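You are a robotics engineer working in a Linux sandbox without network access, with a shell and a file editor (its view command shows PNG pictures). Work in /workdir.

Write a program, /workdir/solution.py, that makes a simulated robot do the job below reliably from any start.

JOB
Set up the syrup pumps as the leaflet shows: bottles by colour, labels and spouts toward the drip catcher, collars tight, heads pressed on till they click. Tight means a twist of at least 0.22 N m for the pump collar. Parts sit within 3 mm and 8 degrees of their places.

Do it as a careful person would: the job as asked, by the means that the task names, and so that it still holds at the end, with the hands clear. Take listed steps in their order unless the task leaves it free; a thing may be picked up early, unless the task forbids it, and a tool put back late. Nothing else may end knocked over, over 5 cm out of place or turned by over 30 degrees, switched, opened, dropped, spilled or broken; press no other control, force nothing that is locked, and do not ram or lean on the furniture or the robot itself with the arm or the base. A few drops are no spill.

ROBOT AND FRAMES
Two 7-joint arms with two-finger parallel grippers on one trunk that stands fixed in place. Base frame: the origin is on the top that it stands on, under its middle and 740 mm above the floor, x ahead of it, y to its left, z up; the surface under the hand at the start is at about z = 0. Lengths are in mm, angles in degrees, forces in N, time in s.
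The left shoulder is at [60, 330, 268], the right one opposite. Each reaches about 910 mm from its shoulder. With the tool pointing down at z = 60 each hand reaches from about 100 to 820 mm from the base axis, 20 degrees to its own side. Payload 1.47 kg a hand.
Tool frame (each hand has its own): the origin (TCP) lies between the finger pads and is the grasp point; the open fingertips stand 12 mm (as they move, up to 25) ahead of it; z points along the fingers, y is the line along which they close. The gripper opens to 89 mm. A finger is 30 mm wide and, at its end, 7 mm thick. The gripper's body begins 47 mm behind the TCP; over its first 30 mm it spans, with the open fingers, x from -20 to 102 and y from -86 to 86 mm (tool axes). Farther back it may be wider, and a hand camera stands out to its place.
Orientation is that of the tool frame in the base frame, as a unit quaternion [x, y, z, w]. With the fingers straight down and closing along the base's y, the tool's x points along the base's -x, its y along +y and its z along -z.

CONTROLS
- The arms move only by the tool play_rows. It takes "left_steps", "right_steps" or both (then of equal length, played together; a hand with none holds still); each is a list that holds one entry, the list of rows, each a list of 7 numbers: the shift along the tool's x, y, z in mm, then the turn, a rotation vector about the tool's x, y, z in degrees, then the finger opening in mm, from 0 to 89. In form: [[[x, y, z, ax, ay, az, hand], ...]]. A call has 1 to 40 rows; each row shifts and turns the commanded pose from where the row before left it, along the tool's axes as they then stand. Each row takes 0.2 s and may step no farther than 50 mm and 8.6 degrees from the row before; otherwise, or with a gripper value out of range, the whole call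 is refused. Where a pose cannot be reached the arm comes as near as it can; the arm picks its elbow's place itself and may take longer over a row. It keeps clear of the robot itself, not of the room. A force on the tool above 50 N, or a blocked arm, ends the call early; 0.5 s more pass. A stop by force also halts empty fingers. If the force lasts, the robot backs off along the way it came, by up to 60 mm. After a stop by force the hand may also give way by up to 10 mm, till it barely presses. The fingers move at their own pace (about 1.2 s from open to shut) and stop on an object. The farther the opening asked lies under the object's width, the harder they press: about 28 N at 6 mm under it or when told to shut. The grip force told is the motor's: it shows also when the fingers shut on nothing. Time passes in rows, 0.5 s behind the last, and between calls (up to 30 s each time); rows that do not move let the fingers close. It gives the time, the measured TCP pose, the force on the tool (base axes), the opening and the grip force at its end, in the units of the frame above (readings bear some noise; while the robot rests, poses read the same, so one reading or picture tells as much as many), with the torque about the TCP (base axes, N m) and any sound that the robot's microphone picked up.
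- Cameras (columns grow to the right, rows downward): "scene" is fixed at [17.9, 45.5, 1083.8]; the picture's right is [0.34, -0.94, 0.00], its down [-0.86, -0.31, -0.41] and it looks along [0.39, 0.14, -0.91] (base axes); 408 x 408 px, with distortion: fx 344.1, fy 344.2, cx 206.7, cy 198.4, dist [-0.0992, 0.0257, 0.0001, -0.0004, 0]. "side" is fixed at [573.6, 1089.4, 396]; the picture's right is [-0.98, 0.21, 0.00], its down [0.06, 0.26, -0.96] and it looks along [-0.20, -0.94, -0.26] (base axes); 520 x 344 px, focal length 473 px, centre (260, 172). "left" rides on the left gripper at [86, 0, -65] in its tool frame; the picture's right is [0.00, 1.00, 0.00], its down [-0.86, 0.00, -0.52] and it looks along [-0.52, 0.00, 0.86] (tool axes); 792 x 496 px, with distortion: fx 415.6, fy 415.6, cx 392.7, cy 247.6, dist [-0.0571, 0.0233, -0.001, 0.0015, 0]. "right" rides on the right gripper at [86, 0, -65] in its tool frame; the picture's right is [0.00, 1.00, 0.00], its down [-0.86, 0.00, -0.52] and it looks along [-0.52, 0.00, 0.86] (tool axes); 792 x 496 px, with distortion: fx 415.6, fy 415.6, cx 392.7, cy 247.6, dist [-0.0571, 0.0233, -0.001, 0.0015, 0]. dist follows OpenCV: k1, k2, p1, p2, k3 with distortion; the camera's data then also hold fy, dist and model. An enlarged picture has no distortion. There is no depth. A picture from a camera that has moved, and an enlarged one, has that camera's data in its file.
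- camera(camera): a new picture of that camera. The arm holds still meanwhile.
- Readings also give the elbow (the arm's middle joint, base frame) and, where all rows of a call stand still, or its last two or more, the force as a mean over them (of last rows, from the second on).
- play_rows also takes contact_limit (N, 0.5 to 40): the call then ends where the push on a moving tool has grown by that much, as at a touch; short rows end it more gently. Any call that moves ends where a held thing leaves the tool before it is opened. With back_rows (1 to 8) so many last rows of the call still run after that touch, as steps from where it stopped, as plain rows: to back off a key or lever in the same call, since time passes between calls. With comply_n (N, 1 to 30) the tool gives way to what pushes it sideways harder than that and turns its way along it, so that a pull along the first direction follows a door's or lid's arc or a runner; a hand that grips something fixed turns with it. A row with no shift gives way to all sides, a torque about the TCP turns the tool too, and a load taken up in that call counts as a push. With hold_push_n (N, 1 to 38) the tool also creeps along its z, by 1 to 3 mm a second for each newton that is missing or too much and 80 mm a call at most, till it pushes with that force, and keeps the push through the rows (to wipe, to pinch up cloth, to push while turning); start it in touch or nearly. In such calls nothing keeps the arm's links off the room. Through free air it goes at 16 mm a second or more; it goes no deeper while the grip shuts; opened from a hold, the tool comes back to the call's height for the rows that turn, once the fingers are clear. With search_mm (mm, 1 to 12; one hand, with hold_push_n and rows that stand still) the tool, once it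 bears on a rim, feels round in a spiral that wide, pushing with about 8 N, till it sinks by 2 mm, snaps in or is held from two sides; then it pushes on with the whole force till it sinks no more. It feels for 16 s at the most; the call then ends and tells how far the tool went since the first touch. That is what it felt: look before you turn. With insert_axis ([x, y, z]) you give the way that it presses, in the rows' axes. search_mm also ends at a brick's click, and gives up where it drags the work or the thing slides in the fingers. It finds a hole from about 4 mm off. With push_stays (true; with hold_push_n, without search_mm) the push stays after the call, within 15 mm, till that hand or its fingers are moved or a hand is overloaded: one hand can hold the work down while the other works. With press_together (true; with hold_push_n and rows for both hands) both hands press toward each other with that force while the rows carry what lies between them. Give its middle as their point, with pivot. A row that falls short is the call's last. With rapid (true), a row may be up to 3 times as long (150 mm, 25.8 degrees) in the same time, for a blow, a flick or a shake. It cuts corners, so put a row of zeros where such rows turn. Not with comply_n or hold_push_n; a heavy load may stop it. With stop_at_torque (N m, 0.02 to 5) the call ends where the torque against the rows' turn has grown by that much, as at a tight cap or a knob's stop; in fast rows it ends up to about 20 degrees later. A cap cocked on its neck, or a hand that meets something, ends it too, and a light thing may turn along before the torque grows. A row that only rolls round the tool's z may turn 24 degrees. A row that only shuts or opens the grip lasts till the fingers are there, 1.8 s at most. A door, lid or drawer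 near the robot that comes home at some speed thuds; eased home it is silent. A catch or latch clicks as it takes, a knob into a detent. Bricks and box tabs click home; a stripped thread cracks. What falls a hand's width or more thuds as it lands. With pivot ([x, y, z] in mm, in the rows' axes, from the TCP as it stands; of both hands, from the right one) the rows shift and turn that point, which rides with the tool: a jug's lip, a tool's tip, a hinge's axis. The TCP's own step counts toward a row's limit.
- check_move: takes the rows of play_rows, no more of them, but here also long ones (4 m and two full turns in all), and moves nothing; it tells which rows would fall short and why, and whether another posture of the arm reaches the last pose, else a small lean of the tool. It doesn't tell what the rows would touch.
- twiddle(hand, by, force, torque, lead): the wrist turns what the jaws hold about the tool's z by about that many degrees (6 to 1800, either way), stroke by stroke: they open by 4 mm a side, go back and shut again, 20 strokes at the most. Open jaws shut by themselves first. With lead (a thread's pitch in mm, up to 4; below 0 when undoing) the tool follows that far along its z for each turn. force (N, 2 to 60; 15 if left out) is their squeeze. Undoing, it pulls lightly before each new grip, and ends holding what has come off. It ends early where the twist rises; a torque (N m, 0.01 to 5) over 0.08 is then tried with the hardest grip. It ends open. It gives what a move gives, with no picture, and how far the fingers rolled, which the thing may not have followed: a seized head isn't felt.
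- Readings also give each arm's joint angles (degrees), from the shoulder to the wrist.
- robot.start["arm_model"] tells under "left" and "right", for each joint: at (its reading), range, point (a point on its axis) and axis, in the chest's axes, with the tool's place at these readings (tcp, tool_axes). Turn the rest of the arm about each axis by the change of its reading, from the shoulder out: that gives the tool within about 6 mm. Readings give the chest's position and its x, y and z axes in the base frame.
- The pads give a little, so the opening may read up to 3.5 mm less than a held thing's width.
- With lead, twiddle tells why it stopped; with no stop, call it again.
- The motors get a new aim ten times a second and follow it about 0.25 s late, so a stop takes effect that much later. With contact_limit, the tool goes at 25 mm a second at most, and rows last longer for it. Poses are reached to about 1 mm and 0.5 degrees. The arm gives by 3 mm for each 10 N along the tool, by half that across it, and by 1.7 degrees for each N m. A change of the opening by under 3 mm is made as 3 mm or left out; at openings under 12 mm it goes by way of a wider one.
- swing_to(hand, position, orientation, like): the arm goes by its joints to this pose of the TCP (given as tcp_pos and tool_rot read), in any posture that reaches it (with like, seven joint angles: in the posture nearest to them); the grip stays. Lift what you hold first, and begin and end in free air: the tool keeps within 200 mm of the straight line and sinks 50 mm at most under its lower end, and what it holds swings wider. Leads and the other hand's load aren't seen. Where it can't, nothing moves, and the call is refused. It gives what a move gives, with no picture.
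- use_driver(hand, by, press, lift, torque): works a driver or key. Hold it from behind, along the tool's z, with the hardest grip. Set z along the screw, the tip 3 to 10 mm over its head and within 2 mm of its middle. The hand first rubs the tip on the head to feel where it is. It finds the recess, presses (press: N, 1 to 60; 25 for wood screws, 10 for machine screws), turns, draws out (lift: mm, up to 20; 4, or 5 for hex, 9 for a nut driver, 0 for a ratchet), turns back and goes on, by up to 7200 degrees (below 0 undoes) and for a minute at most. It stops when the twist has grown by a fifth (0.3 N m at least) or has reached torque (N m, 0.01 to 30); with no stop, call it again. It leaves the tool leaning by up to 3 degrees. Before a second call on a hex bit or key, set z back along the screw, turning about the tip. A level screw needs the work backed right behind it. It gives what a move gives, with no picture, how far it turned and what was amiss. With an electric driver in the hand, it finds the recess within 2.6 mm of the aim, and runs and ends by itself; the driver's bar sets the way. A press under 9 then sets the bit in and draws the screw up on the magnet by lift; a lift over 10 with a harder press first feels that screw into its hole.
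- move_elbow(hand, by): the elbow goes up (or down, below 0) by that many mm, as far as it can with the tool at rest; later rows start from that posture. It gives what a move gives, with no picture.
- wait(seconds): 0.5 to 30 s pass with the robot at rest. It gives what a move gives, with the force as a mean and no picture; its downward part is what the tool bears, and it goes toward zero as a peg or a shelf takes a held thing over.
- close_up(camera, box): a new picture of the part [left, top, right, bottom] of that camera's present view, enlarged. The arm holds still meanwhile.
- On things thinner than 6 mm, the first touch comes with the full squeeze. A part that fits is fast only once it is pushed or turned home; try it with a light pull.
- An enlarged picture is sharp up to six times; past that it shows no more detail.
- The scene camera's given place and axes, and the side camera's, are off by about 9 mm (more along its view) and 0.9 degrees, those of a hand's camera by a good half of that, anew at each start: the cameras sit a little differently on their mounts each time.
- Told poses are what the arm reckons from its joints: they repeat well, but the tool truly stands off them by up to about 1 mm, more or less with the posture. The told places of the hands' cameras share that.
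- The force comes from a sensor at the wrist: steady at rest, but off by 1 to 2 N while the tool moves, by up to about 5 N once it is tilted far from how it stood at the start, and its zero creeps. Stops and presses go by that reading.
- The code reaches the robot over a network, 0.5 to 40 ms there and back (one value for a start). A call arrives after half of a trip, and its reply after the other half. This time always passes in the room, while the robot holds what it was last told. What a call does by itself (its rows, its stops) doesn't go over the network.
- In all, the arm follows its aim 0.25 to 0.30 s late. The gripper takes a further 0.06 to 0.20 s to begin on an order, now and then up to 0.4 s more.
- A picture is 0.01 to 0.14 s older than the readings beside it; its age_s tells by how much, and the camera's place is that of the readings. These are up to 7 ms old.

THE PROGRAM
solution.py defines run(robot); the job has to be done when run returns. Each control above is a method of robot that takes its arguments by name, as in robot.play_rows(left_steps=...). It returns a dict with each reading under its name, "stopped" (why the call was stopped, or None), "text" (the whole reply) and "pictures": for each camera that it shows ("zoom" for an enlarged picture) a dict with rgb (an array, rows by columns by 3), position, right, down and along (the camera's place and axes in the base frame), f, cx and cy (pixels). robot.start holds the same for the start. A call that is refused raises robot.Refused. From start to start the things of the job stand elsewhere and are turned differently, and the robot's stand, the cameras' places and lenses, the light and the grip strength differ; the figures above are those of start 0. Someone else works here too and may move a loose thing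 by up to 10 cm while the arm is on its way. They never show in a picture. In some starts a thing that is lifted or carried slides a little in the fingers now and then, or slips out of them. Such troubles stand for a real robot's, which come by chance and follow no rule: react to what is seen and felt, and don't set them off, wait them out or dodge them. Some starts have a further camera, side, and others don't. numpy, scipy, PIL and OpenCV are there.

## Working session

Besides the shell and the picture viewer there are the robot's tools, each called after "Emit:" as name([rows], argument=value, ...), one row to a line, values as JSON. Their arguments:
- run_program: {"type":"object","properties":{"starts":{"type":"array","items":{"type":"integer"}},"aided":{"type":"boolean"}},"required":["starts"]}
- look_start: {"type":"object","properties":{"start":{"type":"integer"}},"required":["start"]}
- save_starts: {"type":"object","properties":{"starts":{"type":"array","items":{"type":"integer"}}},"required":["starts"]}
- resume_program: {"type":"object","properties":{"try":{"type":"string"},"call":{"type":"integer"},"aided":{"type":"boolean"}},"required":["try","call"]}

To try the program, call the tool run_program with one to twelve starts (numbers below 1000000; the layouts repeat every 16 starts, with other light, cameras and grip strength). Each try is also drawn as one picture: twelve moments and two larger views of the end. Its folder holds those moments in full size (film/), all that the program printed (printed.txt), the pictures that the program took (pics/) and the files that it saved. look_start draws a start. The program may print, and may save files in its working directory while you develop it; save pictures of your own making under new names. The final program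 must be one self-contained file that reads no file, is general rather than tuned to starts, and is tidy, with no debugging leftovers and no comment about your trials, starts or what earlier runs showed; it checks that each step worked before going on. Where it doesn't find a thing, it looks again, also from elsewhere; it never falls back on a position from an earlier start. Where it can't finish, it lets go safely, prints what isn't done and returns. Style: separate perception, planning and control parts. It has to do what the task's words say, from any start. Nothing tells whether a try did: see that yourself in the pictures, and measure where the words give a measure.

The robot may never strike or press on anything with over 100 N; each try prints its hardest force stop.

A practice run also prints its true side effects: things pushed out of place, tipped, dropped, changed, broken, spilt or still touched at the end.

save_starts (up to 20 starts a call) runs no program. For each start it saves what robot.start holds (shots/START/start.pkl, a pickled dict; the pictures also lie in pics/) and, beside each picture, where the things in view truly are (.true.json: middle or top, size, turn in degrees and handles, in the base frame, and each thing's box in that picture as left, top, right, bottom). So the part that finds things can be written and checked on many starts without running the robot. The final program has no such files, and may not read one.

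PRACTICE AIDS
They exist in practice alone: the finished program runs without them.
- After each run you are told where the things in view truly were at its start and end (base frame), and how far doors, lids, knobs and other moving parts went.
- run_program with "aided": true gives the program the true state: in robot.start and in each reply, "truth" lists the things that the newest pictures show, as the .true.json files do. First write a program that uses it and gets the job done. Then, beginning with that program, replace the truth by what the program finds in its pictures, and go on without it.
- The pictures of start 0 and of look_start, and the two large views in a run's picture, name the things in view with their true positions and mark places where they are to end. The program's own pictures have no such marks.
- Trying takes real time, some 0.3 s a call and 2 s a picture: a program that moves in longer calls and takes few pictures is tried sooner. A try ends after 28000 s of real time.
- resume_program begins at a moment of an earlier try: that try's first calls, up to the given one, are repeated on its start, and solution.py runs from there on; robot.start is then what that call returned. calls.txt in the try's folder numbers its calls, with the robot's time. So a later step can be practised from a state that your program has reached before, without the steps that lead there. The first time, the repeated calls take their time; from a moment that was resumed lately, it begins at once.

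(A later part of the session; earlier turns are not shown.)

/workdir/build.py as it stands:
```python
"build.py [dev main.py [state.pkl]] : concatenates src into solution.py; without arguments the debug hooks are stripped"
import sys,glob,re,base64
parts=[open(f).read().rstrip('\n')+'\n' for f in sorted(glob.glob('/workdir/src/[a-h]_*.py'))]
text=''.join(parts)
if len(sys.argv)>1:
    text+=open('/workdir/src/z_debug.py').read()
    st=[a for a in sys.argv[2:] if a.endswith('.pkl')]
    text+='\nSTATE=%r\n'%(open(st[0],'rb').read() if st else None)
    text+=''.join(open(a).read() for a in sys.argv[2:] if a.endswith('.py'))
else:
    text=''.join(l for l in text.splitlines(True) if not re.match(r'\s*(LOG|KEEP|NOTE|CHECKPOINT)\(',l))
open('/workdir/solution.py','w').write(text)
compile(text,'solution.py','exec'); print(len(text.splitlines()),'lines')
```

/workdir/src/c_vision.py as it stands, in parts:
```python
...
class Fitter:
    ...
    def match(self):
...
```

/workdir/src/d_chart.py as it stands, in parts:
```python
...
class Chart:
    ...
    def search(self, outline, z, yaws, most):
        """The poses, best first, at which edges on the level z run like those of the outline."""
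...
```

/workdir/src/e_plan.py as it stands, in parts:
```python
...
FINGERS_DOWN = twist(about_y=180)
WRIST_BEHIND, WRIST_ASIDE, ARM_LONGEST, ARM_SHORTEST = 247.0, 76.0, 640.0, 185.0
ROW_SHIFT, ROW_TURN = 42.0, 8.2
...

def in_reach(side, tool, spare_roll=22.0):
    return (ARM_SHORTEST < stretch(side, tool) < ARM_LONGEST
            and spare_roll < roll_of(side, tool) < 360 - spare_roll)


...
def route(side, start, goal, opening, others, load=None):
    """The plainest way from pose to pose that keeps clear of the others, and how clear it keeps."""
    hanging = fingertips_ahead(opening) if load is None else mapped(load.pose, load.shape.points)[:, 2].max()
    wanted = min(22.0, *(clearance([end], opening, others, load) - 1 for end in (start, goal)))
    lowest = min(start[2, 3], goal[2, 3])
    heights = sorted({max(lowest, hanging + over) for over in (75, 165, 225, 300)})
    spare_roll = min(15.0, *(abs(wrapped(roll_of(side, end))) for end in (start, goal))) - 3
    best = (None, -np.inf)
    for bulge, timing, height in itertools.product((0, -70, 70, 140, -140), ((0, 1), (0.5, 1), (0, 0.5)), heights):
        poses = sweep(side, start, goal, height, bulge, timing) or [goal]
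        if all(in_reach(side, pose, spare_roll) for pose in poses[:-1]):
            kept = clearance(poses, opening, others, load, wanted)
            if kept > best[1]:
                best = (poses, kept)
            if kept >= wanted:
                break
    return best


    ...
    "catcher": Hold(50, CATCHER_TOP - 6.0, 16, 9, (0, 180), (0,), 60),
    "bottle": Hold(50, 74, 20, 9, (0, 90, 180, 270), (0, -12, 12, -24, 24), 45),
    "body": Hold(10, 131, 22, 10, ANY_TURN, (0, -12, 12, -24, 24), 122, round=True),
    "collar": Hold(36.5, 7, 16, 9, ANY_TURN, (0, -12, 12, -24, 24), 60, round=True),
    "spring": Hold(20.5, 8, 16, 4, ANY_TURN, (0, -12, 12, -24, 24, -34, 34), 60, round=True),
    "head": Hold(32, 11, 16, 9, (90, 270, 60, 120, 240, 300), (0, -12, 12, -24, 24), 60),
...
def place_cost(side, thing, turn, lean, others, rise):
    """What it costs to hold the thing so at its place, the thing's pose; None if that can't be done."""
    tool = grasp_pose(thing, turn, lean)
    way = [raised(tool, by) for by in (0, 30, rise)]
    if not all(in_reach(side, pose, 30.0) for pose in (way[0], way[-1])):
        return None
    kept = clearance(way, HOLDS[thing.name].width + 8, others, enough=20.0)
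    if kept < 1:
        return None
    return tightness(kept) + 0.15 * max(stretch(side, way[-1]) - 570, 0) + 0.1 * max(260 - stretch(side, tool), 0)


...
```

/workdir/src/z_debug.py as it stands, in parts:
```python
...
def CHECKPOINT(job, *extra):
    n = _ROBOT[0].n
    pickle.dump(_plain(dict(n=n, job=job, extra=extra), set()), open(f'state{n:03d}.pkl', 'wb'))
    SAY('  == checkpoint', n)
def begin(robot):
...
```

```bash
cd /workdir && python3 - <<'E'
s=open('src/e_plan.py').read()
s=s.replace("247.0, 76.0, 640.0, 185.0","247.0, 76.0, 638.0, 135.0").replace("spare_roll=22.0","spare_roll=11.0").replace("in_reach(side, pose, 30.0) for pose in (way[0]","in_reach(side, pose, 14.0) for pose in (way[0]")
s=s.replace("spare_roll = min(15.0,","spare_roll = min(11.0,")
s=s.replace("(0, 90, 180, 270), (0, -12, 12, -24, 24), 45)","(0, 90, 180, 270), (0, -12, 12, -24, 24, -34, 34), 45)")
s=s.replace("ANY_TURN, (0, -12, 12, -24, 24), 60, round=True)","ANY_TURN, (0, -12, 12, -24, 24, -34, 34), 60, round=True)")
s=s.replace("ANY_TURN, (0, -12, 12, -24, 24), 122, round=True)","ANY_TURN, (0, -12, 12, -24, 24), 128, round=True)")
open('src/e_plan.py','w').write(s)
E
export OMP_NUM_THREADS=1 OPENBLAS_NUM_THREADS=1; (python3 x/p1.py 0 1 2 5 > /tmp/a.txt 2>&1 & python3 x/p1.py 6 8 9 11 13 > /tmp/b.txt 2>&1; wait); cat /tmp/a.txt /tmp/b.txt
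```

```text
0 ca13 bo17/L12 bo12/L-12 bo4 bo10(r4,16) bo5 bo9 co12 co7 co8/L12 sp10 sp5 sp2 he8 he6 he6 16s
1 ca7 bo4 bo4 bo5 bo2(r4,16) bo2 bo2 co4 co8/L12 co8/L12 sp2 sp2 sp5 he2 he2 he6 9s
2 catcher:NONE[array([ 255., -185.])] bo11 bo13 bo12 bo5(r4,16) bo7 bo11 co7 co9 co12/L12 sp5 sp7 sp8 he5 he8 he4 16s
5 ca4 bo6 bo5 bo3 bo2(r4,16) bo5 bo9/L-12 co2 co3 co14/L24 sp2 sp2 sp8/L12 he2 he4 he4 9s
6 ca7 bo8 bottle:NONE[array([494., 362.]), array([818., 474.])] bottle:NONE[array([818., 474.])] bo5(r4,16) bo9/L-12 bo13/L-12 co2 co2 co5 sp2 sp2 sp8/L12 he2 he5 he8 9s
8 ca18 bo5 bo9 bo7 bo2(r4,16) bo8 bo14/L-12 co2 co8/L12 co14/L24 sp2 sp2 sp2 he2 he4 he6 10s
9 ca15(r22,-13) bo11 bo6 bo5 bo7(r4,16) bo2 bo9/L-12 co8 co3 co8/L12 sp7 sp2 sp19/L24(r21,-3) he5 he4 he4 15s
11 ca4 bo12 bo22/L-12 bo2 bo7(r4,16) bo9 bo14/L-12 co8 co2 co9/L12 sp6 sp2 sp2 he7 he5 he5 14s
13 ca3 bo3 bo32/L-24 bo3 bo2(r4,16) bo5 bo10/L-12 co2 co2 co4 sp2 sp4 sp8/L12 he2 he4 he10/L12 8s
```

```bash
cd /workdir && python3 build.py dev && cat > lg.py <<'E'
"lg.py RUN START [from [to]] [-a]: a run's log, without routes"
import sys,glob,re
a=[x for x in sys.argv[1:] if not x.startswith('-')]; f=glob.glob(f'/workdir/runs/{int(a[0]):03d}_start{a[1]}/log.txt')[0]
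lo=int(a[2]) if len(a)>2 else 0; hi=int(a[3]) if len(a)>3 else 1e9; n=0
for l in open(f):
    m=re.match(r'\s*[#v](\d+)',l); n=int(m[1]) if m else n
    if not lo<=n<=hi or 'checkpoint' in l and '-c' not in sys.argv: continue
    if ' route ' in l and '-r' not in sys.argv: continue
    if l.startswith(' #') and '-a' not in sys.argv and not re.search('stopped|heard|reach|left the',l): continue
    l=re.sub(r'\s+',' ',l).replace('np.float64','').replace('[ ','[').replace(' ]',']')
    l=re.sub(r'(?<![\d.])(-?)0\.(\d)',r'\1.\2',l); l=re.sub(r'(\d\d\d\.\d)\d',r'\1',l); l=re.sub(r'-?0\.(?=[ \]])','0',l).replace(' tilt .0','').replace(' share ',' s')
    print(l.strip()[:250])
E
```

```text
1848 lines
```

Emit:
run_program(starts=[3,10], aided=true)

```text
start 3: the program ran to its end; ended at 1015 s after 425 calls; force stops 0; side effects: none; picture: runs/022_start3/film.png
truly, at the start (base frame, mm): syrup caddy middle [444.0, 181.0, 17.0], turned -156.0 degrees; drip catcher middle [325.0, -113.0, 9.0], turned -135.0 degrees; syrup bottle middle [410.0, 453.0, 64.0], turned -5.0 degrees; pump body middle [719.0, 392.0, 99.0], turned -137.0 degrees; pump spring middle [186.0, 228.0, 12.0], turned 21.0 degrees; syrup bottle middle [715.0, 598.0, 64.0], turned -125.0 degrees; pump body middle [671.0, 348.0, 99.0], turned -137.0 degrees; pump spring middle [302.0, 250.0, 12.0], turned 72.0 degrees; syrup bottle middle [509.0, 386.0, 64.0], turned -48.0 degrees; pump body middle [623.0, 304.0, 99.0], turned -137.0 degrees; pump spring middle [35.0, 163.0, 12.0], turned -126.0 degrees; pump collar middle [195.0, 127.0, 10.0], turned 101.0 degrees; pump collar middle [100.0, 133.0, 10.0], turned -39.0 degrees; pump collar middle [116.0, 55.0, 10.0],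 turned -85.0 degrees; pump head middle [282.0, 43.0, 14.0], turned -151.0 degrees; pump head middle [204.0, -38.0, 14.0], turned -170.0 degrees
truly, at the end (base frame, mm): syrup caddy middle [444.0, 181.0, 17.0], turned -156.0 degrees; drip catcher middle [428.0, 216.0, 17.0], turned -156.0 degrees; syrup bottle middle [536.0, 186.0, 74.0], turned -156.0 degrees; pump body middle [378.0, 117.0, 108.0], turned -171.0 degrees; pump spring middle [458.0, 151.0, 157.0], turned 28.0 degrees; syrup bottle middle [458.0, 151.0, 74.0], turned -156.0 degrees; pump body middle [457.0, 151.0, 108.0], turned -156.0 degrees; pump spring middle [536.0, 186.0, 157.0], turned 78.0 degrees; syrup bottle middle [379.0, 117.0, 74.0], turned -156.0 degrees; pump body middle [535.0, 185.0, 108.0], turned -158.0 degrees; pump spring middle [379.0, 116.0, 157.0], turned -60.0 degrees; pump collar middle [536.0, 186.0, 135.0], turned 126.0 degrees; pump collar middle [379.0, 117.0, 135.0], turned 4.0 degrees; pump collar middle [458.0, 151.0, 135.0], turned -42.0 degrees; pump head middle [449.0, 170.0, 184.0], turned -156.0 degrees; pump head middle [527.0, 204.0, 184.0], turned -156.0 degrees
Setback: the left arm was stopped: out of reach.
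Setback: the left arm was stopped: out of reach.
Setback: the left arm was stopped: out of reach.
Not done: install the head at pocket 2.
Not done: fasten the head at pocket 2.

start 10: the program ran to its end; ended at 1093 s after 446 calls; force stops 0; side effects: none; picture: runs/022_start10/film.png
truly, at the start (base frame, mm): syrup caddy middle [377.0, 132.0, 17.0], turned -33.0 degrees; drip catcher middle [280.0, -139.0, 9.0], turned -134.0 degrees; syrup bottle middle [513.0, 486.0, 64.0], turned 128.0 degrees; pump body middle [687.0, 292.0, 99.0], turned -146.0 degrees; pump spring middle [83.0, 99.0, 12.0], turned -81.0 degrees; syrup bottle middle [523.0, 380.0, 64.0], turned -145.0 degrees; pump body middle [632.0, 256.0, 99.0], turned -146.0 degrees; pump spring middle [212.0, 4.0, 12.0], turned -140.0 degrees; syrup bottle middle [432.0, 414.0, 64.0], turned -131.0 degrees; pump body middle [578.0, 220.0, 99.0], turned -146.0 degrees; pump spring middle [272.0, -249.0, 12.0], turned -138.0 degrees; pump collar middle [152.0, -26.0, 10.0], turned -151.0 degrees; pump collar middle [170.0, 59.0, 10.0], turned 180.0 degrees; pump collar middle [101.0, 17.0, 10.0], turned -134.0 degrees; pump head middle [260.0, 39.0, 14.0], turned -137.0 degrees; pump head middle [172.0, -130.0, 14.0], turned 55.0 degrees
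truly, at the end (base frame, mm): syrup caddy middle [377.0, 132.0, 17.0], turned -33.0 degrees; drip catcher middle [356.0, 99.0, 17.0], turned -33.0 degrees; syrup bottle middle [324.0, 206.0, 74.0], turned -33.0 degrees; pump body middle [465.0, 112.0, 108.0], turned -168.0 degrees; pump spring middle [465.0, 111.0, 157.0], turned -31.0 degrees; syrup bottle middle [394.0, 158.0, 74.0], turned -33.0 degrees; pump body middle [324.0, 205.0, 108.0], turned -169.0 degrees; pump spring middle [394.0, 158.0, 157.0], turned -101.0 degrees; syrup bottle middle [465.0, 112.0, 74.0], turned -33.0 degrees; pump body middle [394.0, 158.0, 108.0], turned -168.0 degrees; pump spring middle [324.0, 206.0, 157.0], turned -99.0 degrees; pump collar middle [394.0, 158.0, 135.0], turned -121.0 degrees; pump collar middle [324.0, 206.0, 135.0], turned -151.0 degrees; pump collar middle [465.0, 112.0, 135.0], turned -103.0 degrees; pump head middle [313.0, 189.0, 184.0], turned -33.0 degrees; pump head middle [384.0, 141.0, 184.0], turned -33.0 degrees
Setback: the bottle does not go in.
Setback: the spring does not sit in the fingers as it should.
Setback: the left arm was stopped: out of reach.
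Not done: install the head at pocket 2.
Not done: fasten the head at pocket 2.
```

```bash
cd /workdir; python3 lg.py 22 3 50 | cut -c1-170
```

```text
v51 tags (2.99 105.3 24.22)
v51 label orange {180: -.14, 270: 1.59}
v51 label orange {180: -.14, 270: 1.59}
v51 label orange {180: -.14, 270: 1.59}
v51 label orange {180: -.14, 270: 1.59}
v51 label orange {180: -.14, 270: 1.59}
v51 label green {180: 1.41, 270: -.02}
v51 label green {180: 1.41, 270: -.02}
v51 label green {180: 1.41, 270: -.02}
v51 label green {180: 1.41, 270: -.02}
v51 label green {180: 1.41, 270: -.02}
v51 label red {0: 2.29, 90: .06, 180: -.05, 270: -.05}
v51 label red {0: 2.29, 90: .06, 180: -.05, 270: -.05}
v51 label red {0: 2.29, 90: .06, 180: -.05, 270: -.05}
v51 label red {0: 2.29, 90: .06, 180: -.05, 270: -.05}
v51 label red {0: 2.29, 90: .06, 180: -.05, 270: -.05}
v51 step (install catcher 1)
v51 plan <catcher [326. -112. 0] 45> 0 0 4.49
v53 sight catcher [[326.1 -111.8 0] yaw 44.91 s.96 n 189] [.25 .44 0 0 0 -.17]
v58 in hand catcher [[325.7 -110.9 60.56] yaw 44.93 s.98 n 142] [-.05 .83 -.07 .01 0 -.02]
v60 in hand catcher [[428.7 216.1 39.74] yaw 23.92 s.99 n 142] [.55 .06 -.17 .03 -.1 .11]
v60 sight caddy [[443.6 182.8 0] yaw -156.3 s.75 n 77] [.47 -.57 0 0 0 -.04]
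v68 sight catcher [[428.4 217.9 8.04] yaw 23.70 s1.00 n 189] [.18 .7 .04 0 0 .01]
v68 placed catcher 1 (((428.0 216.0 17.00) -156.0 0 (8.00 25.00)))
v68 step (install bottle 0)
v68 plan <bottlered [410 455. 0] -5> 180 0 4.04
v70 sight bottle [[410.6 454.1 0] yaw -7.14 s.71 n 171] [.45 -.29 0 0 0 -1.82]
v75 in hand bottle [[410.0 455.0 44.8] yaw -7.04 tilt .2 s.73 n 101] [-.6 -.42 0 .16 -.19 -.1]
v77 in hand bottle [[535.3 189.1 45.25] yaw -156.4 tilt .3 s.63 n 104] [0 .9 .05 -.02 -.28 .02]
v77 slid bottle [[536.9 188.8 40.95] yaw -156.2 tilt 1.2 s.60 n 107] [-3.36 .14 4.36 .06 1.19 -.1]
v77 sight caddy [[444.0 183.1 0] yaw -156.0 s.82 n 79] [.03 -.69 0 0 0 .22]
#79 149s l 11r {'contact_limit': 4} at [536.3 186.9 106.3] F[-.2 -.3 .4] T[-.03 -.03 0] op 50.3/24.6 j7 -154 {'stopped': 'row 11: touch'}
v79 lowered [-.6 .34 .46 -.29 .01 -.35] [-.2 -.3 .4]
v82 sight bottle [[534.5 187.8 9.25] yaw -156.2 s.75 n 155] [.33 -.04 -.75 0 0 -.23]
v82 placed bottle 0 (((534.0 186.0 74.00) -156.0 0 (10.00 138.0)))
v82 step (install bottle 1)
v82 plan <bottlegreen [714. 600 0] -125> 0 -12 9.82
v84 sight bottle [[715.1 599.4 0] yaw -126.5 s.83 n 182] [-.48 1.17 0 0 0 -1.77]
v89 in hand bottle [[713.5 600.0 44.96] yaw -126.4 tilt .2 s.74 n 100] [-.39 -.22 .06 .09 -.23 -.01]
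#90 174s l 31r at [453.3 152.3 199.1] F[-.2 .1 -.9] T[0 -.04 .01] op 50.0/27.7 j7 -0 {'left hand out of reach, approached as far as the arm can': "row 29 (row 29: the arm
v90 SETBACK the left arm was stopped: out of reach
#93 186s l 13r {'contact_limit': 4} at [714. 595.1 94.6] F[-.2 0 .7] T[.01 -.02 -.01] op 50.0/27.9 j7 5 {'stopped': 'row 13: touch'}
v129 station [[444.2 182.8 0] yaw -156.4 s.79 n 2367]
v129 rack (.84 .35 .42 .21 .47 .30 .41 .36 .67)
v129 bodies (.79 .79 .71)
v129 bottle (.91 .69 .19 .18)
v129 head (.92 .94 .84 .23 .00)
v129 collar (.97 .97 .99 .34 .34)
v129 spring (.74 .79 .69 .00 .00)
v129 stock (<body [624. 305. 17.] 43> <body [671. 349. 17.] 43> <body [718. 393. 17.] 43> <bottleorange [509. 388. 0] 43> <bottlegreen [715. 598. 0] 55> <head [292. 26. 0
v129 label orange {180: -.13, 270: 1.68}
v129 label orange {180: -.13, 270: 1.68}
v129 label orange {180: -.13, 270: 1.68}
v129 label orange {180: -.13, 270: 1.68}
v129 label orange {180: -.13, 270: 1.68}
v129 label green {180: 1.38, 270: .0}
v129 label green {180: 1.38, 270: .0}
v129 label green {180: 1.38, 270: .0}
v129 label green {180: 1.38, 270: .0}
v129 label green {180: 1.38, 270: .0}
v129 step (install bottle 1)
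v129 plan <bottlegreen [715. 598. 0] -125> 0 -12 9.91
v131 sight bottle [[716.4 598.7 0] yaw -127.7 s.82 n 165] [-1.36 .28 0 0 0 -2.79]
v136 in hand bottle [[715.8 598.1 44.48] yaw -127.7 tilt .7 s.92 n 101] [-.23 .1 .18 .13 -.66 .02]
v138 in hand bottle [[457.0 153.7 45.] yaw -156.3 tilt .3 s.90 n 101] [.09 -.23 .13 -.16 .32 -.09]
v138 sight caddy [[444.8 182.5 0] yaw -156.1 s.77 n 48] [-.41 .51 0 0 0 .32]
#140 264s l 11r {'contact_limit': 4} at [455.4 151.4 105.7] F[-.6 .6 .2] T[-.07 -.09 -.02] op 50.3/23.2 j7 66 {'stopped': 'row 11: touch'}
v140 lowered [-.27 -.07 -.63 -.1 -.12 -.09] [-.6 .6 .2]
v143 sight bottle [[458.4 152.7 9.87] yaw -156.5 s.77 n 142] [-.33 .25 -.13 0 0 -.46]
v143 placed bottle 1 (((457.0 152.0 74.00) -156.0 0 (10.00 138.0)))
v143 step (install bottle 2)
v143 plan <bottleorange [509. 388. 0] -47> 180 0 4.33
v145 sight bottle [[508.7 387.2 0] yaw -48.29 s.79 n 163] [.46 -.12 0 0 0 -.89]
v150 in hand bottle [[508. 387.0 45.11] yaw -48.27 tilt .2 s.73 n 96] [.44 .07 .08 .01 -.25 -.02]
v152 in hand bottle [[378.0 119.4 46.14] yaw -156.5 tilt .6 s.76 n 98] [.79 .58 .18 -.22 -.59 .02]
v152 sight caddy [[444.4 182.3 0] yaw -156.3 s.86 n 78] [0 .52 0 0 0 .11]
v154 lowered [-.07 .21 -.25 -.25 -.05 -.24] [-.7 .3 2.3]
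v157 sight bottle [[379.5 118.1 9.17] yaw -156.0 s.85 n 142] [.22 .19 -.83 0 0 .28]
v157 placed bottle 2 (((380.0 117.0 74.00) -156.0 0 (10.00 138.0)))
v157 step (install body 0)
v157 plan <body [624. 305. 17.] 43> 135 0 2.18
v159 sight body [[623.1 304.9 17.] yaw 42.62 s.82 n 96] [-.29 .48 0 0 0 0]
v164 in hand body [[622.8 306.0 144.6] yaw 42.62 tilt .4 s.90 n 156] [.58 -.09 -.01 .39 .01 0]
v166 in hand body [[535.3 186.8 151.6] yaw 23.58 tilt .1 s.75 n 156] [-.06 .13 .02 -.01 .09 0]
v166 sight bottle [[535.4 187.2 10] yaw -156.1 s.81 n 151] [-.25 .92 0 0 0 .04]
#168 316s l 40r {'contact_limit': 3} at [536.1 186.3 182.9] F[-.5 .7 -.4] T[-.03 -.03 .01] op 10.0/28.0 j7 -7 {'stopped': 'row 40: touch'}
v168 lowered [.05 -.06 .2 .05 -.12 -.03] [-.5 .7 -.4]
v171 sight body [[535.6 186.5 27.8] yaw 23.61 s.89 n 96] [-.06 .28 .8 0 0 0]
v171 placed body 0 (((535.0 186.0 109.0) -157.0 0 (27.00 190.0)))
v171 step (install body 1)
v171 plan <body [671. 349. 17.] 43> 135 0 4.33
v173 sight body [[670.7 349.1 17.] yaw 42.62 s.84 n 95] [-.06 .58 0 0 0 0]
v178 in hand body [[670.2 349.2 144.3] yaw 42.63 tilt .6 s.75 n 154] [-1.71 -.1 -.03 .31 .57 0]
v180 in hand body [[457.9 151.9 152.] yaw 23.58 tilt .5 s.71 n 157] [1.95 .16 .06 -.04 -.44 0]
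v180 sight bottle [[458.4 152.1 10] yaw -155.7 s.69 n 150] [-.11 .71 0 0 0 .42]
v183 lowered [-.08 -1.02 -.31 .04 .02 .18] [-.6 .7 .8]
v186 sight body [[458.3 151.8 28.13] yaw 23.99 s.88 n 96] [.36 -.78 1.13 0 0 0]
v186 placed body 1 (((458.0 151.0 109.0) -156.0 0 (27.00 190.0)))
v186 step (install body 2)
v186 plan <body [718. 393. 17.] 43> 135 -12 9.32
v188 sight body [[718.6 393.1 17.] yaw 42.62 s.96 n 95] [.3 .13 0 0 0 0]
v193 in hand body [[718.7 393.0 144.8] yaw 42.64 tilt .4 s.90 n 136] [.07 -.25 .02 .25 .03 .05]
v195 in hand body [[379.6 118.5 150.8] yaw 8.48 tilt .1 s.81 n 138] [-.39 .04 0 -.11 -.07 -.02]
v195 sight bottle [[380.6 117.6 10] yaw -156.1 s.89 n 141] [-.49 1.12 0 0 0 .19]
#197 376s l 40r {'contact_limit': 3} at [378.9 119.2 181.] F[-.2 .7 -.4] T[-.11 -.05 -.02] op 10.0/27.7 j7 -1 {'stopped': 'row 40: touch'}
v197 lowered [.69 -.85 -.19 .14 -.02 .21] [-.2 .7 -.4]
v200 sight body [[381.2 117.1 27.52] yaw 8.75 s.94 n 96] [.85 -1.22 .52 0 0 0]
v200 placed body 2 (((381.0 117.0 109.0) -171.0 0 (27.00 190.0)))
v200 step (install collar 0)
v200 plan <collar [196. 128. 0] 0> 120 0 1.56
v202 sight collar [[195.4 127.6 0] yaw -.00 s.95 n 111] [-.33 -.24 0 0 0 0]
v207 in hand collar [[195.4 127.8 59.98] yaw -.00 tilt .1 s.88 n 100] [-.21 -.1 -.08 -.05 -.08 0]
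v209 in hand collar [[535.4 187.4 197.6] yaw 38.65 tilt .1 s.88 n 100] [.68 -.15 .09 -.02 .06 0]
v209 sight body [[535.6 186.6 27.] yaw 23.61 s.84 n 73] [.07 .42 0 0 0 0]
#211 402s l 21r {'contact_limit': 3} at [535.2 187.1 167.] F[-.1 .7 -.9] T[-.1 -.02 0] op 36.7/23.1 j7 -6 {'stopped': 'row 21: touch'}
v211 lowered [.27 -.61 2.59 -.08 .03 .09] [-.1 .7 -.9]
v214 sight collar [[535.1 187.3 134.2] yaw 38.57 s.94 n 97] [.04 -.08 .27 0 0 0]
v214 placed collar 0 (((535.0 186.0 144.0) 140.0 0 (134.0 154.0)))
v214 step (fasten collar 0)
v216 sight collar [[535.6 187.0 134.] yaw 38.57 s.74 n 98] [.19 -.64 0 0 0 0]
#218 489s l 0r at [534.9 187.7 157.4] F[.1 .4 -.7] T[-.07 .02 0] op 55.3/.0 j7 -59 {'stopped': 'the twist at the wrist rose to the torque asked for', 'fingers rolled': 10
#219 502s l 0r at [534.9 188. 157.5] F[0 .7 -.7] T[-.1 0 .01] op 55.3/.1 j7 -71 {'stopped': 'the twist at the wrist rose to the torque asked for', 'fingers rolled': 1.0, 
v221 sight collar [[534.7 187.3 125.6] yaw 38.57 s.82 n 82] [-.32 .17 .66 0 0 0]
v221 fastened (((535.0 186.0 135.0) 128.0 0 (125.0 145.0)))
v221 step (install collar 1)
v221 plan <collar [117. 56. 0] 0> 210 0 5.11
v223 sight collar [[116.3 54.95 0] yaw -.00 s.97 n 111] [-.59 -.9 0 0 0 0]
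v228 in hand collar [[116.8 54.65 60.71] yaw -.00 tilt .2 s.94 n 100] [.02 -.14 -.01 -.03 -.24 0]
v230 in hand collar [[457.4 152.5 196.4] yaw 53.53 tilt .5 s.91 n 100] [.08 .45 .19 -.02 .2 0]
v230 sight body [[458.4 152.2 27.] yaw 23.99 s.84 n 70] [.63 -.48 0 0 0 0]
#232 528s l 20r {'contact_limit': 3} at [457.8 152.2 164.1] F[-.2 .8 .3] T[-.1 0 .01] op 36.7/25.7 j7 106 {'stopped': 'row 20: touch'}
v232 lowered [-.04 -.29 .02 -.11 .06 -.03] [-.2 .8 .3]
v235 sight collar [[458.8 152.0 133.9] yaw 53.57 s.84 n 98] [-.17 -1.08 -.01 0 0 0]
v235 placed collar 1 (((458.0 151.0 144.0) -32.00 0 (134.0 154.0)))
v235 step (fasten collar 1)
v237 sight collar [[458.4 152.1 134.] yaw 53.57 s.80 n 98] [-.35 -.77 0 0 0 0]
#239 611s l 0r at [456.9 152.9 158.2] F[-.1 .4 -.6] T[-.06 -.01 .01] op 55.3/.0 j7 -61 {'stopped': 'the twist at the wrist rose to the torque asked for', 'fingers rolled'
#240 624s l 0r at [456.9 153.2 158.3] F[-.6 .4 -.4] T[-.05 -.1 .02] op 54.7/.1 j7 -73 {'stopped': 'the twist at the wrist rose to the torque asked for', 'fingers rolled':
v242 sight collar [[457.1 152.9 125.7] yaw 53.57 s.85 n 92] [-.41 .75 .71 0 0 0]
v242 fastened (((457.0 152.0 135.0) -41.00 0 (125.0 145.0)))
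v242 step (install collar 2)
v242 plan <collar [101. 134. 0] 0> 105 12 7.69
v244 sight collar [[100.1 133.3 0] yaw -.00 s.96 n 112] [-1.05 -.25 0 0 0 0]
v249 in hand collar [[99.65 133.7 59.84] yaw -.00 tilt .1 s.93 n 101] [.01 -.12 -.04 -.04 -.06 .01]
v251 in hand collar [[380.1 119.2 196.3] yaw 53.66 tilt .1 s.92 n 101] [.44 .01 .04 -.01 0 0]
v251 sight body [[381.2 117.2 27.] yaw 8.75 s.91 n 79] [.87 -1.06 0 0 0 0]
#253 649s l 20r {'contact_limit': 3} at [383.8 117.4 167.5] F[-.1 .3 -.4] T[-.07 .04 .03] op 36.7/25.1 j7 8 {'stopped': 'row 20: touch'}
v253 lowered [.65 .29 2.91 .08 .16 -.02] [-.1 .3 -.4]
v256 sight collar [[380.1 117.7 134.2] yaw 53.57 s.95 n 98] [-.44 -.07 .24 0 0 0]
v256 placed collar 2 (((380.0 117.0 144.0) 13.00 0 (134.0 154.0)))
v256 step (fasten collar 2)
v258 sight collar [[380.6 117.4 134.] yaw 53.57 s.81 n 98] [-.44 -.61 0 0 0 0]
#260 733s l 0r at [379.7 118.2 156.9] F[.1 .9 -.6] T[-.12 .02 0] op 55.3/.1 j7 -49 {'stopped': 'the twist at the wrist rose to the torque asked for', 'fingers rolled': 10
#261 746s l 0r at [379.6 118.7 156.9] F[.1 1. -.5] T[-.14 .03 0] op 55.3/.0 j7 -59 {'stopped': 'the twist at the wrist rose to the torque asked for', 'fingers rolled': 1.
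v263 sight collar [[379.2 118.5 125.7] yaw 53.57 s.84 n 88] [-.34 1.21 .77 0 0 0]
v263 fastened (((379.0 117.0 135.0) 6.00 0 (125.0 145.0)))
v263 step (install spring 0)
v263 plan <spring [302. 251. 0] -0> 135 0 1.99
v265 sight spring [[301.6 250.2 0] yaw .00 s.97 n 72] [.08 -1.06 0 0 0 0]
v270 in hand spring [[301.6 249.8 60.65] yaw -.00 tilt .1 s.78 n 58] [.27 -.11 .05 -.05 -.14 0]
v272 in hand spring [[537.7 186.6 196.0] yaw 8.67 tilt .2 s.66 n 58] [1.81 -.07 .08 -.01 -.02 0]
v272 slid spring [[534.9 188.7 194.6] yaw 8.83 tilt 6.5 s.95 n 59] [-.04 -.17 1.58 -.09 -6.73 -.01]
v272 sight body [[534.5 187.3 27.] yaw 23.61 s.93 n 44] [-.76 1.47 0 0 0 0]
#274 768s l 17r {'contact_limit': 3} at [531.7 189.6 177.7] F[-.1 .7 .2] T[-.11 .01 0] op 21.2/16.4 j7 -23 {'stopped': 'row 17: touch'}
v274 lowered [-.18 .17 -.3 .08 .29 -.1] [-.1 .7 .2]
v277 sight spring [[534.6 186.9 144.1] yaw 8.57 s.98 n 65] [.61 -1.17 -.5 0 0 0]
v277 placed spring 0 (((535.0 186.0 157.0) 78.00 0 (145.0 169.0)))
v277 step (install spring 1)
v277 plan <spring [186. 229. 0] 0> 150 12 7.65
v279 sight spring [[185.7 228.2 0] yaw .00 s.81 n 72] [-.26 -1.18 0 0 0 0]
v284 in hand spring [[186.0 226.7 60.07] yaw -.00 s.74 n 57] [.81 -.4 .06 -.01 -.02 0]
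v286 in hand spring [[456.2 153.3 196.6] yaw 8.52 tilt .1 s.75 n 59] [-1.11 .02 .03 -.01 -.01 0]
v286 sight body [[456.5 152.9 27.] yaw 23.99 s.90 n 50] [-.85 .91 0 0 0 0]
#288 792s l 18r {'contact_limit': 3} at [460 151.7 176.4] F[.1 1.1 .2] T[-.13 .08 .04] op 21.2/16.3 j7 3 {'stopped': 'row 18: touch'}
v288 lowered [.05 0 .37 .03 -.05 -.05] [.1 1.1 .2]
v291 sight spring [[455.8 153.1 143.5] yaw 8.57 s.98 n 44] [-.33 -.28 -1.07 0 0 0]
v291 placed spring 1 (((456.0 152.0 157.0) 30.00 0 (145.0 169.0)))
v291 step (install spring 2)
v291 plan <spring [36. 164. 0] -0> 45 12 7.81
v293 sight spring [[35.17 163.1 0] yaw .00 s.92 n 72] [-1.09 -.56 0 0 0 0]
v298 in hand spring [[35.36 162.7 60.07] yaw .00 tilt .1 s.85 n 60] [-.05 .51 .14 .02 .1 0]
v300 in hand spring [[379.9 119.2 195.8] yaw 68.61 tilt .1 s.72 n 57] [.26 -.04 .05 -.01 0 0]
v300 sight body [[378.3 118.7 27.] yaw 8.75 s.94 n 49] [-1.84 .81 0 0 0 0]
#302 820s l 17r {'contact_limit': 3} at [379.5 115.4 186.2] F[.1 .4 0] T[-.08 .03 .01] op 21.2/16.8 j7 -26 {'stopped': 'row 15: touch'}
v302 lowered [-.66 -.46 9.77 -.12 0 .04] [.1 .4 0]
v304 in hand spring [[377.9 118.2 195.8] yaw 68.48 tilt .2 s.61 n 56] [2.32 -.07 .04 -.01 .06 0]
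v304 slid spring [[378.8 115.6 194.7] yaw 68.48 tilt .9 s.59 n 54] [5.01 .12 .59 -.07 .94 .01]
v304 sight body [[378.2 118.7 27.] yaw 8.75 s.96 n 48] [-1.87 .85 0 0 0 0]
#306 828s l 18r {'contact_limit': 3} at [378.6 119.5 177.5] F[-.2 .2 .4] T[-.11 0 0] op 21.2/16.6 j7 -26 {'stopped': 'row 18: touch'}
v306 lowered [1.19 .18 .54 -.13 .17 .05] [-.2 .2 .4]
v309 sight spring [[378. 118.7 142.8] yaw 68.57 s.98 n 43] [-.61 -.9 -1.72 0 0 0]
v309 placed spring 2 (((379.0 116.0 157.0) -60.00 0 (145.0 169.0)))
v309 step (install head 0)
v309 plan <head [208. -57. 0] -170> 270 0 2.39
v311 sight head [[207.7 -57.21 0] yaw -169.7 s.91 n 102] [.22 .18 0 0 0 -.26]
v316 in hand head [[207.1 -56.62 59.34] yaw -170.1 tilt .7 s.81 n 99] [-.56 0 -.14 -.16 .67 .4]
v318 in hand head [[535.7 187.1 201.6] yaw -156.6 tilt .3 s.84 n 101] [.25 .15 -.07 .01 .37 .14]
v318 sight body [[534.9 186.0 27.] yaw 23.61 s.91 n 22] [-.83 .16 0 0 0 0]
#320 849s l 9r {'contact_limit': 3} at [534.7 186. 222.4] F[.1 .6 -.8] T[-.08 .02 -.01] op 31.6/21.8 j7 -49 {'stopped': 'row 4: touch'}
v320 lowered [.13 .53 17.72 .16 -.03 -.19] [.1 .6 -.8]
v322 in hand head [[533.5 186.6 202.5] yaw -156.1 tilt .4 s.84 n 99] [-.27 .03 -.13 .03 .06 .06]
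v322 sight body [[534.1 186.3 27.] yaw 23.61 s.82 n 22] [-1.52 .69 0 0 0 0]
#324 854s l 9r {'contact_limit': 3} at [534.4 186.6 219.2] F[0 .3 -.2] T[-.09 .01 -.01] op 31.6/22.3 j7 -48 {'stopped': 'row 6: touch'}
v324 lowered [-.49 .15 14.65 .22 0 .16] [0 .3 -.2]
v325 pressed [-2.39 1.29 6.04 .7 .32 .16] [-2.4 1.2 13.5]
v328 sight head [[534.4 186.8 176.0] yaw -156.4 s.91 n 107] [-.79 .6 -.94 0 0 0]
v328 placed head 0 (((527.0 204.0 190.0) -156.0 1 (175.0 204.0)))
v328 step (fasten head 0)
#331 865s l 12r {'contact_limit': 4} at [532.5 187.2 228.6] F[.5 0 .3] T[-.05 .03 .01] op .0/22.7 j7 -49 {'stopped': 'row 11: touch'}
#340 873s l 2r at [533.3 187.2 222.1] F[-2.4 1.5 19.2] T[-.05 .11 0] op .0/22.2 j7 -49 {'heard': 'snap'}
v343 sight head [[535.4 187.0 169.5] yaw -156.3 s.90 n 103] [-1.75 .73 -.49 0 0 .07]
v343 fastened (((527.0 204.0 184.0) -156.0 0 (169.0 198.0)))
v343 step (install head 1)
v343 plan <head [292. 26. 0] -150> 300 0 2.42
v345 sight head [[292.3 25.62 0] yaw -150.8 s.88 n 103] [.34 .44 0 0 0 -.47]
v350 in hand head [[292.6 26.14 60.06] yaw -150.8 tilt .2 s.82 n 87] [.07 -.14 -.16 .03 0 -.09]
v352 in hand head [[456.1 153.4 201.9] yaw -156.5 tilt .3 s.82 n 87] [-.52 .1 -.15 0 .11 -.02]
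v352 sight body [[457.3 152.4 27.] yaw 23.99 s.71 n 21] [-.31 .14 0 0 0 0]
#354 896s l 9r {'contact_limit': 3} at [457. 152.8 218.6] F[0 .6 -.7] T[-.09 .04 0] op 31.6/22.1 j7 -13 {'stopped': 'row 6: touch'}
v354 lowered [.18 .25 14.2 .41 -.07 .04] [0 .6 -.7]
v355 pressed [-1.82 1.12 6.4 .3 .5 -.07] [-2.8 1.2 12.3]
v358 sight head [[456.7 153.1 175.6] yaw -156.5 s.86 n 107] [.13 -.17 -1.31 0 0 -.15]
v358 placed head 1 (((449.0 170.0 190.0) -156.0 1 (175.0 204.0)))
v358 step (fasten head 1)
#361 906s l 12r {'contact_limit': 4} at [456.3 153. 228.7] F[.1 .4 .3] T[-.07 .04 0] op .0/22.4 j7 -13 {'stopped': 'row 11: touch'}
#370 915s l 2r at [457. 153. 222.1] F[-2. .8 21.4] T[-.05 .12 -.01] op .0/22.2 j7 -13 {'heard': 'snap'}
v373 sight head [[457.4 152.8 169.4] yaw -156.7 s.86 n 103] [-.37 .35 -.58 0 0 -.29]
v373 fastened (((449.0 170.0 184.0) -156.0 0 (169.0 198.0)))
v373 step (install head 2)
v373 plan <head [168. -174. 0] 20> 90 0 4.36
#374 922s l 15r at [176.1 -171.7 111.8] F[0 .3 -.7] T[-.06 .01 0] op 48.5/.0 j7 17 {'left hand out of reach, approached as far as the arm can': 'row 14 (row 14: the arm w
v374 SETBACK the left arm was stopped: out of reach
#375 923s l 10r at [176. -171.4 112.7] F[.3 .4 -.7] T[-.07 .05 0] op 48.5/.1 j7 16 {'left hand out of reach, approached as far as the arm can': 'row 1 (row 1: the arm wou
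v409 catcher (.92 .28 .29)
v409 catcher (.92 .28 .29)
v409 station [[444.5 183.0 0] yaw -156.5 s.54 n 4143]
#422 1005s l 6r at [290.8 -112.5 350] F[-.1 .2 -.7] T[-.03 0 0] op 88.4/.1 j7 -101 {'left hand out of reach, approached as far as the arm can': 'row 4 (row 4: joint 1 at 
v422 SETBACK the left arm was stopped: out of reach
#423 1006s l 10r at [292.2 -112.5 355.6] F[-.4 -.4 -.5] T[.03 -.02 -.01] op 88.4/.0 j7 -102 {'left hand out of reach, approached as far as the arm can': 'row 1 (row 1: jo
```

```bash
cd /workdir && ls && wc -l src/*.py && cat build.py
```

```text
ba.py
build.py
dev.py
fake.py
geo.py
lg.py
meas.py
mont.py
pics
runs
shots
solution.py
src
start0
truths.py
v
x
   90 src/a_geometry.py
  282 src/b_models.py
  278 src/c_vision.py
   70 src/d_chart.py
  255 src/d_survey.py
  275 src/e_plan.py
  154 src/f_control.py
  176 src/g_job.py
  192 src/h_steps.py
   66 src/x_base.py
   78 src/z_debug.py
 1916 total
"build.py [dev main.py [state.pkl]] : concatenates src into solution.py; without arguments the debug hooks are stripped"
import sys,glob,re,base64
parts=[open(f).read().rstrip('\n')+'\n' for f in sorted(glob.glob('/workdir/src/[a-h]_*.py'))]
text=''.join(parts)
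if len(sys.argv)>1:
    text+=open('/workdir/src/z_debug.py').read()
    st=[a for a in sys.argv[2:] if a.endswith('.pkl')]
    text+='\nSTATE=%r\n'%(open(st[0],'rb').read() if st else None)
    text+=''.join(open(a).read() for a in sys.argv[2:] if a.endswith('.py'))
else:
    text=''.join(l for l in text.splitlines(True) if not re.match(r'\s*(LOG|KEEP|NOTE|CHECKPOINT)\(',l))
open('/workdir/solution.py','w').write(text)
compile(text,'solution.py','exec'); print(len(text.splitlines()),'lines')
```

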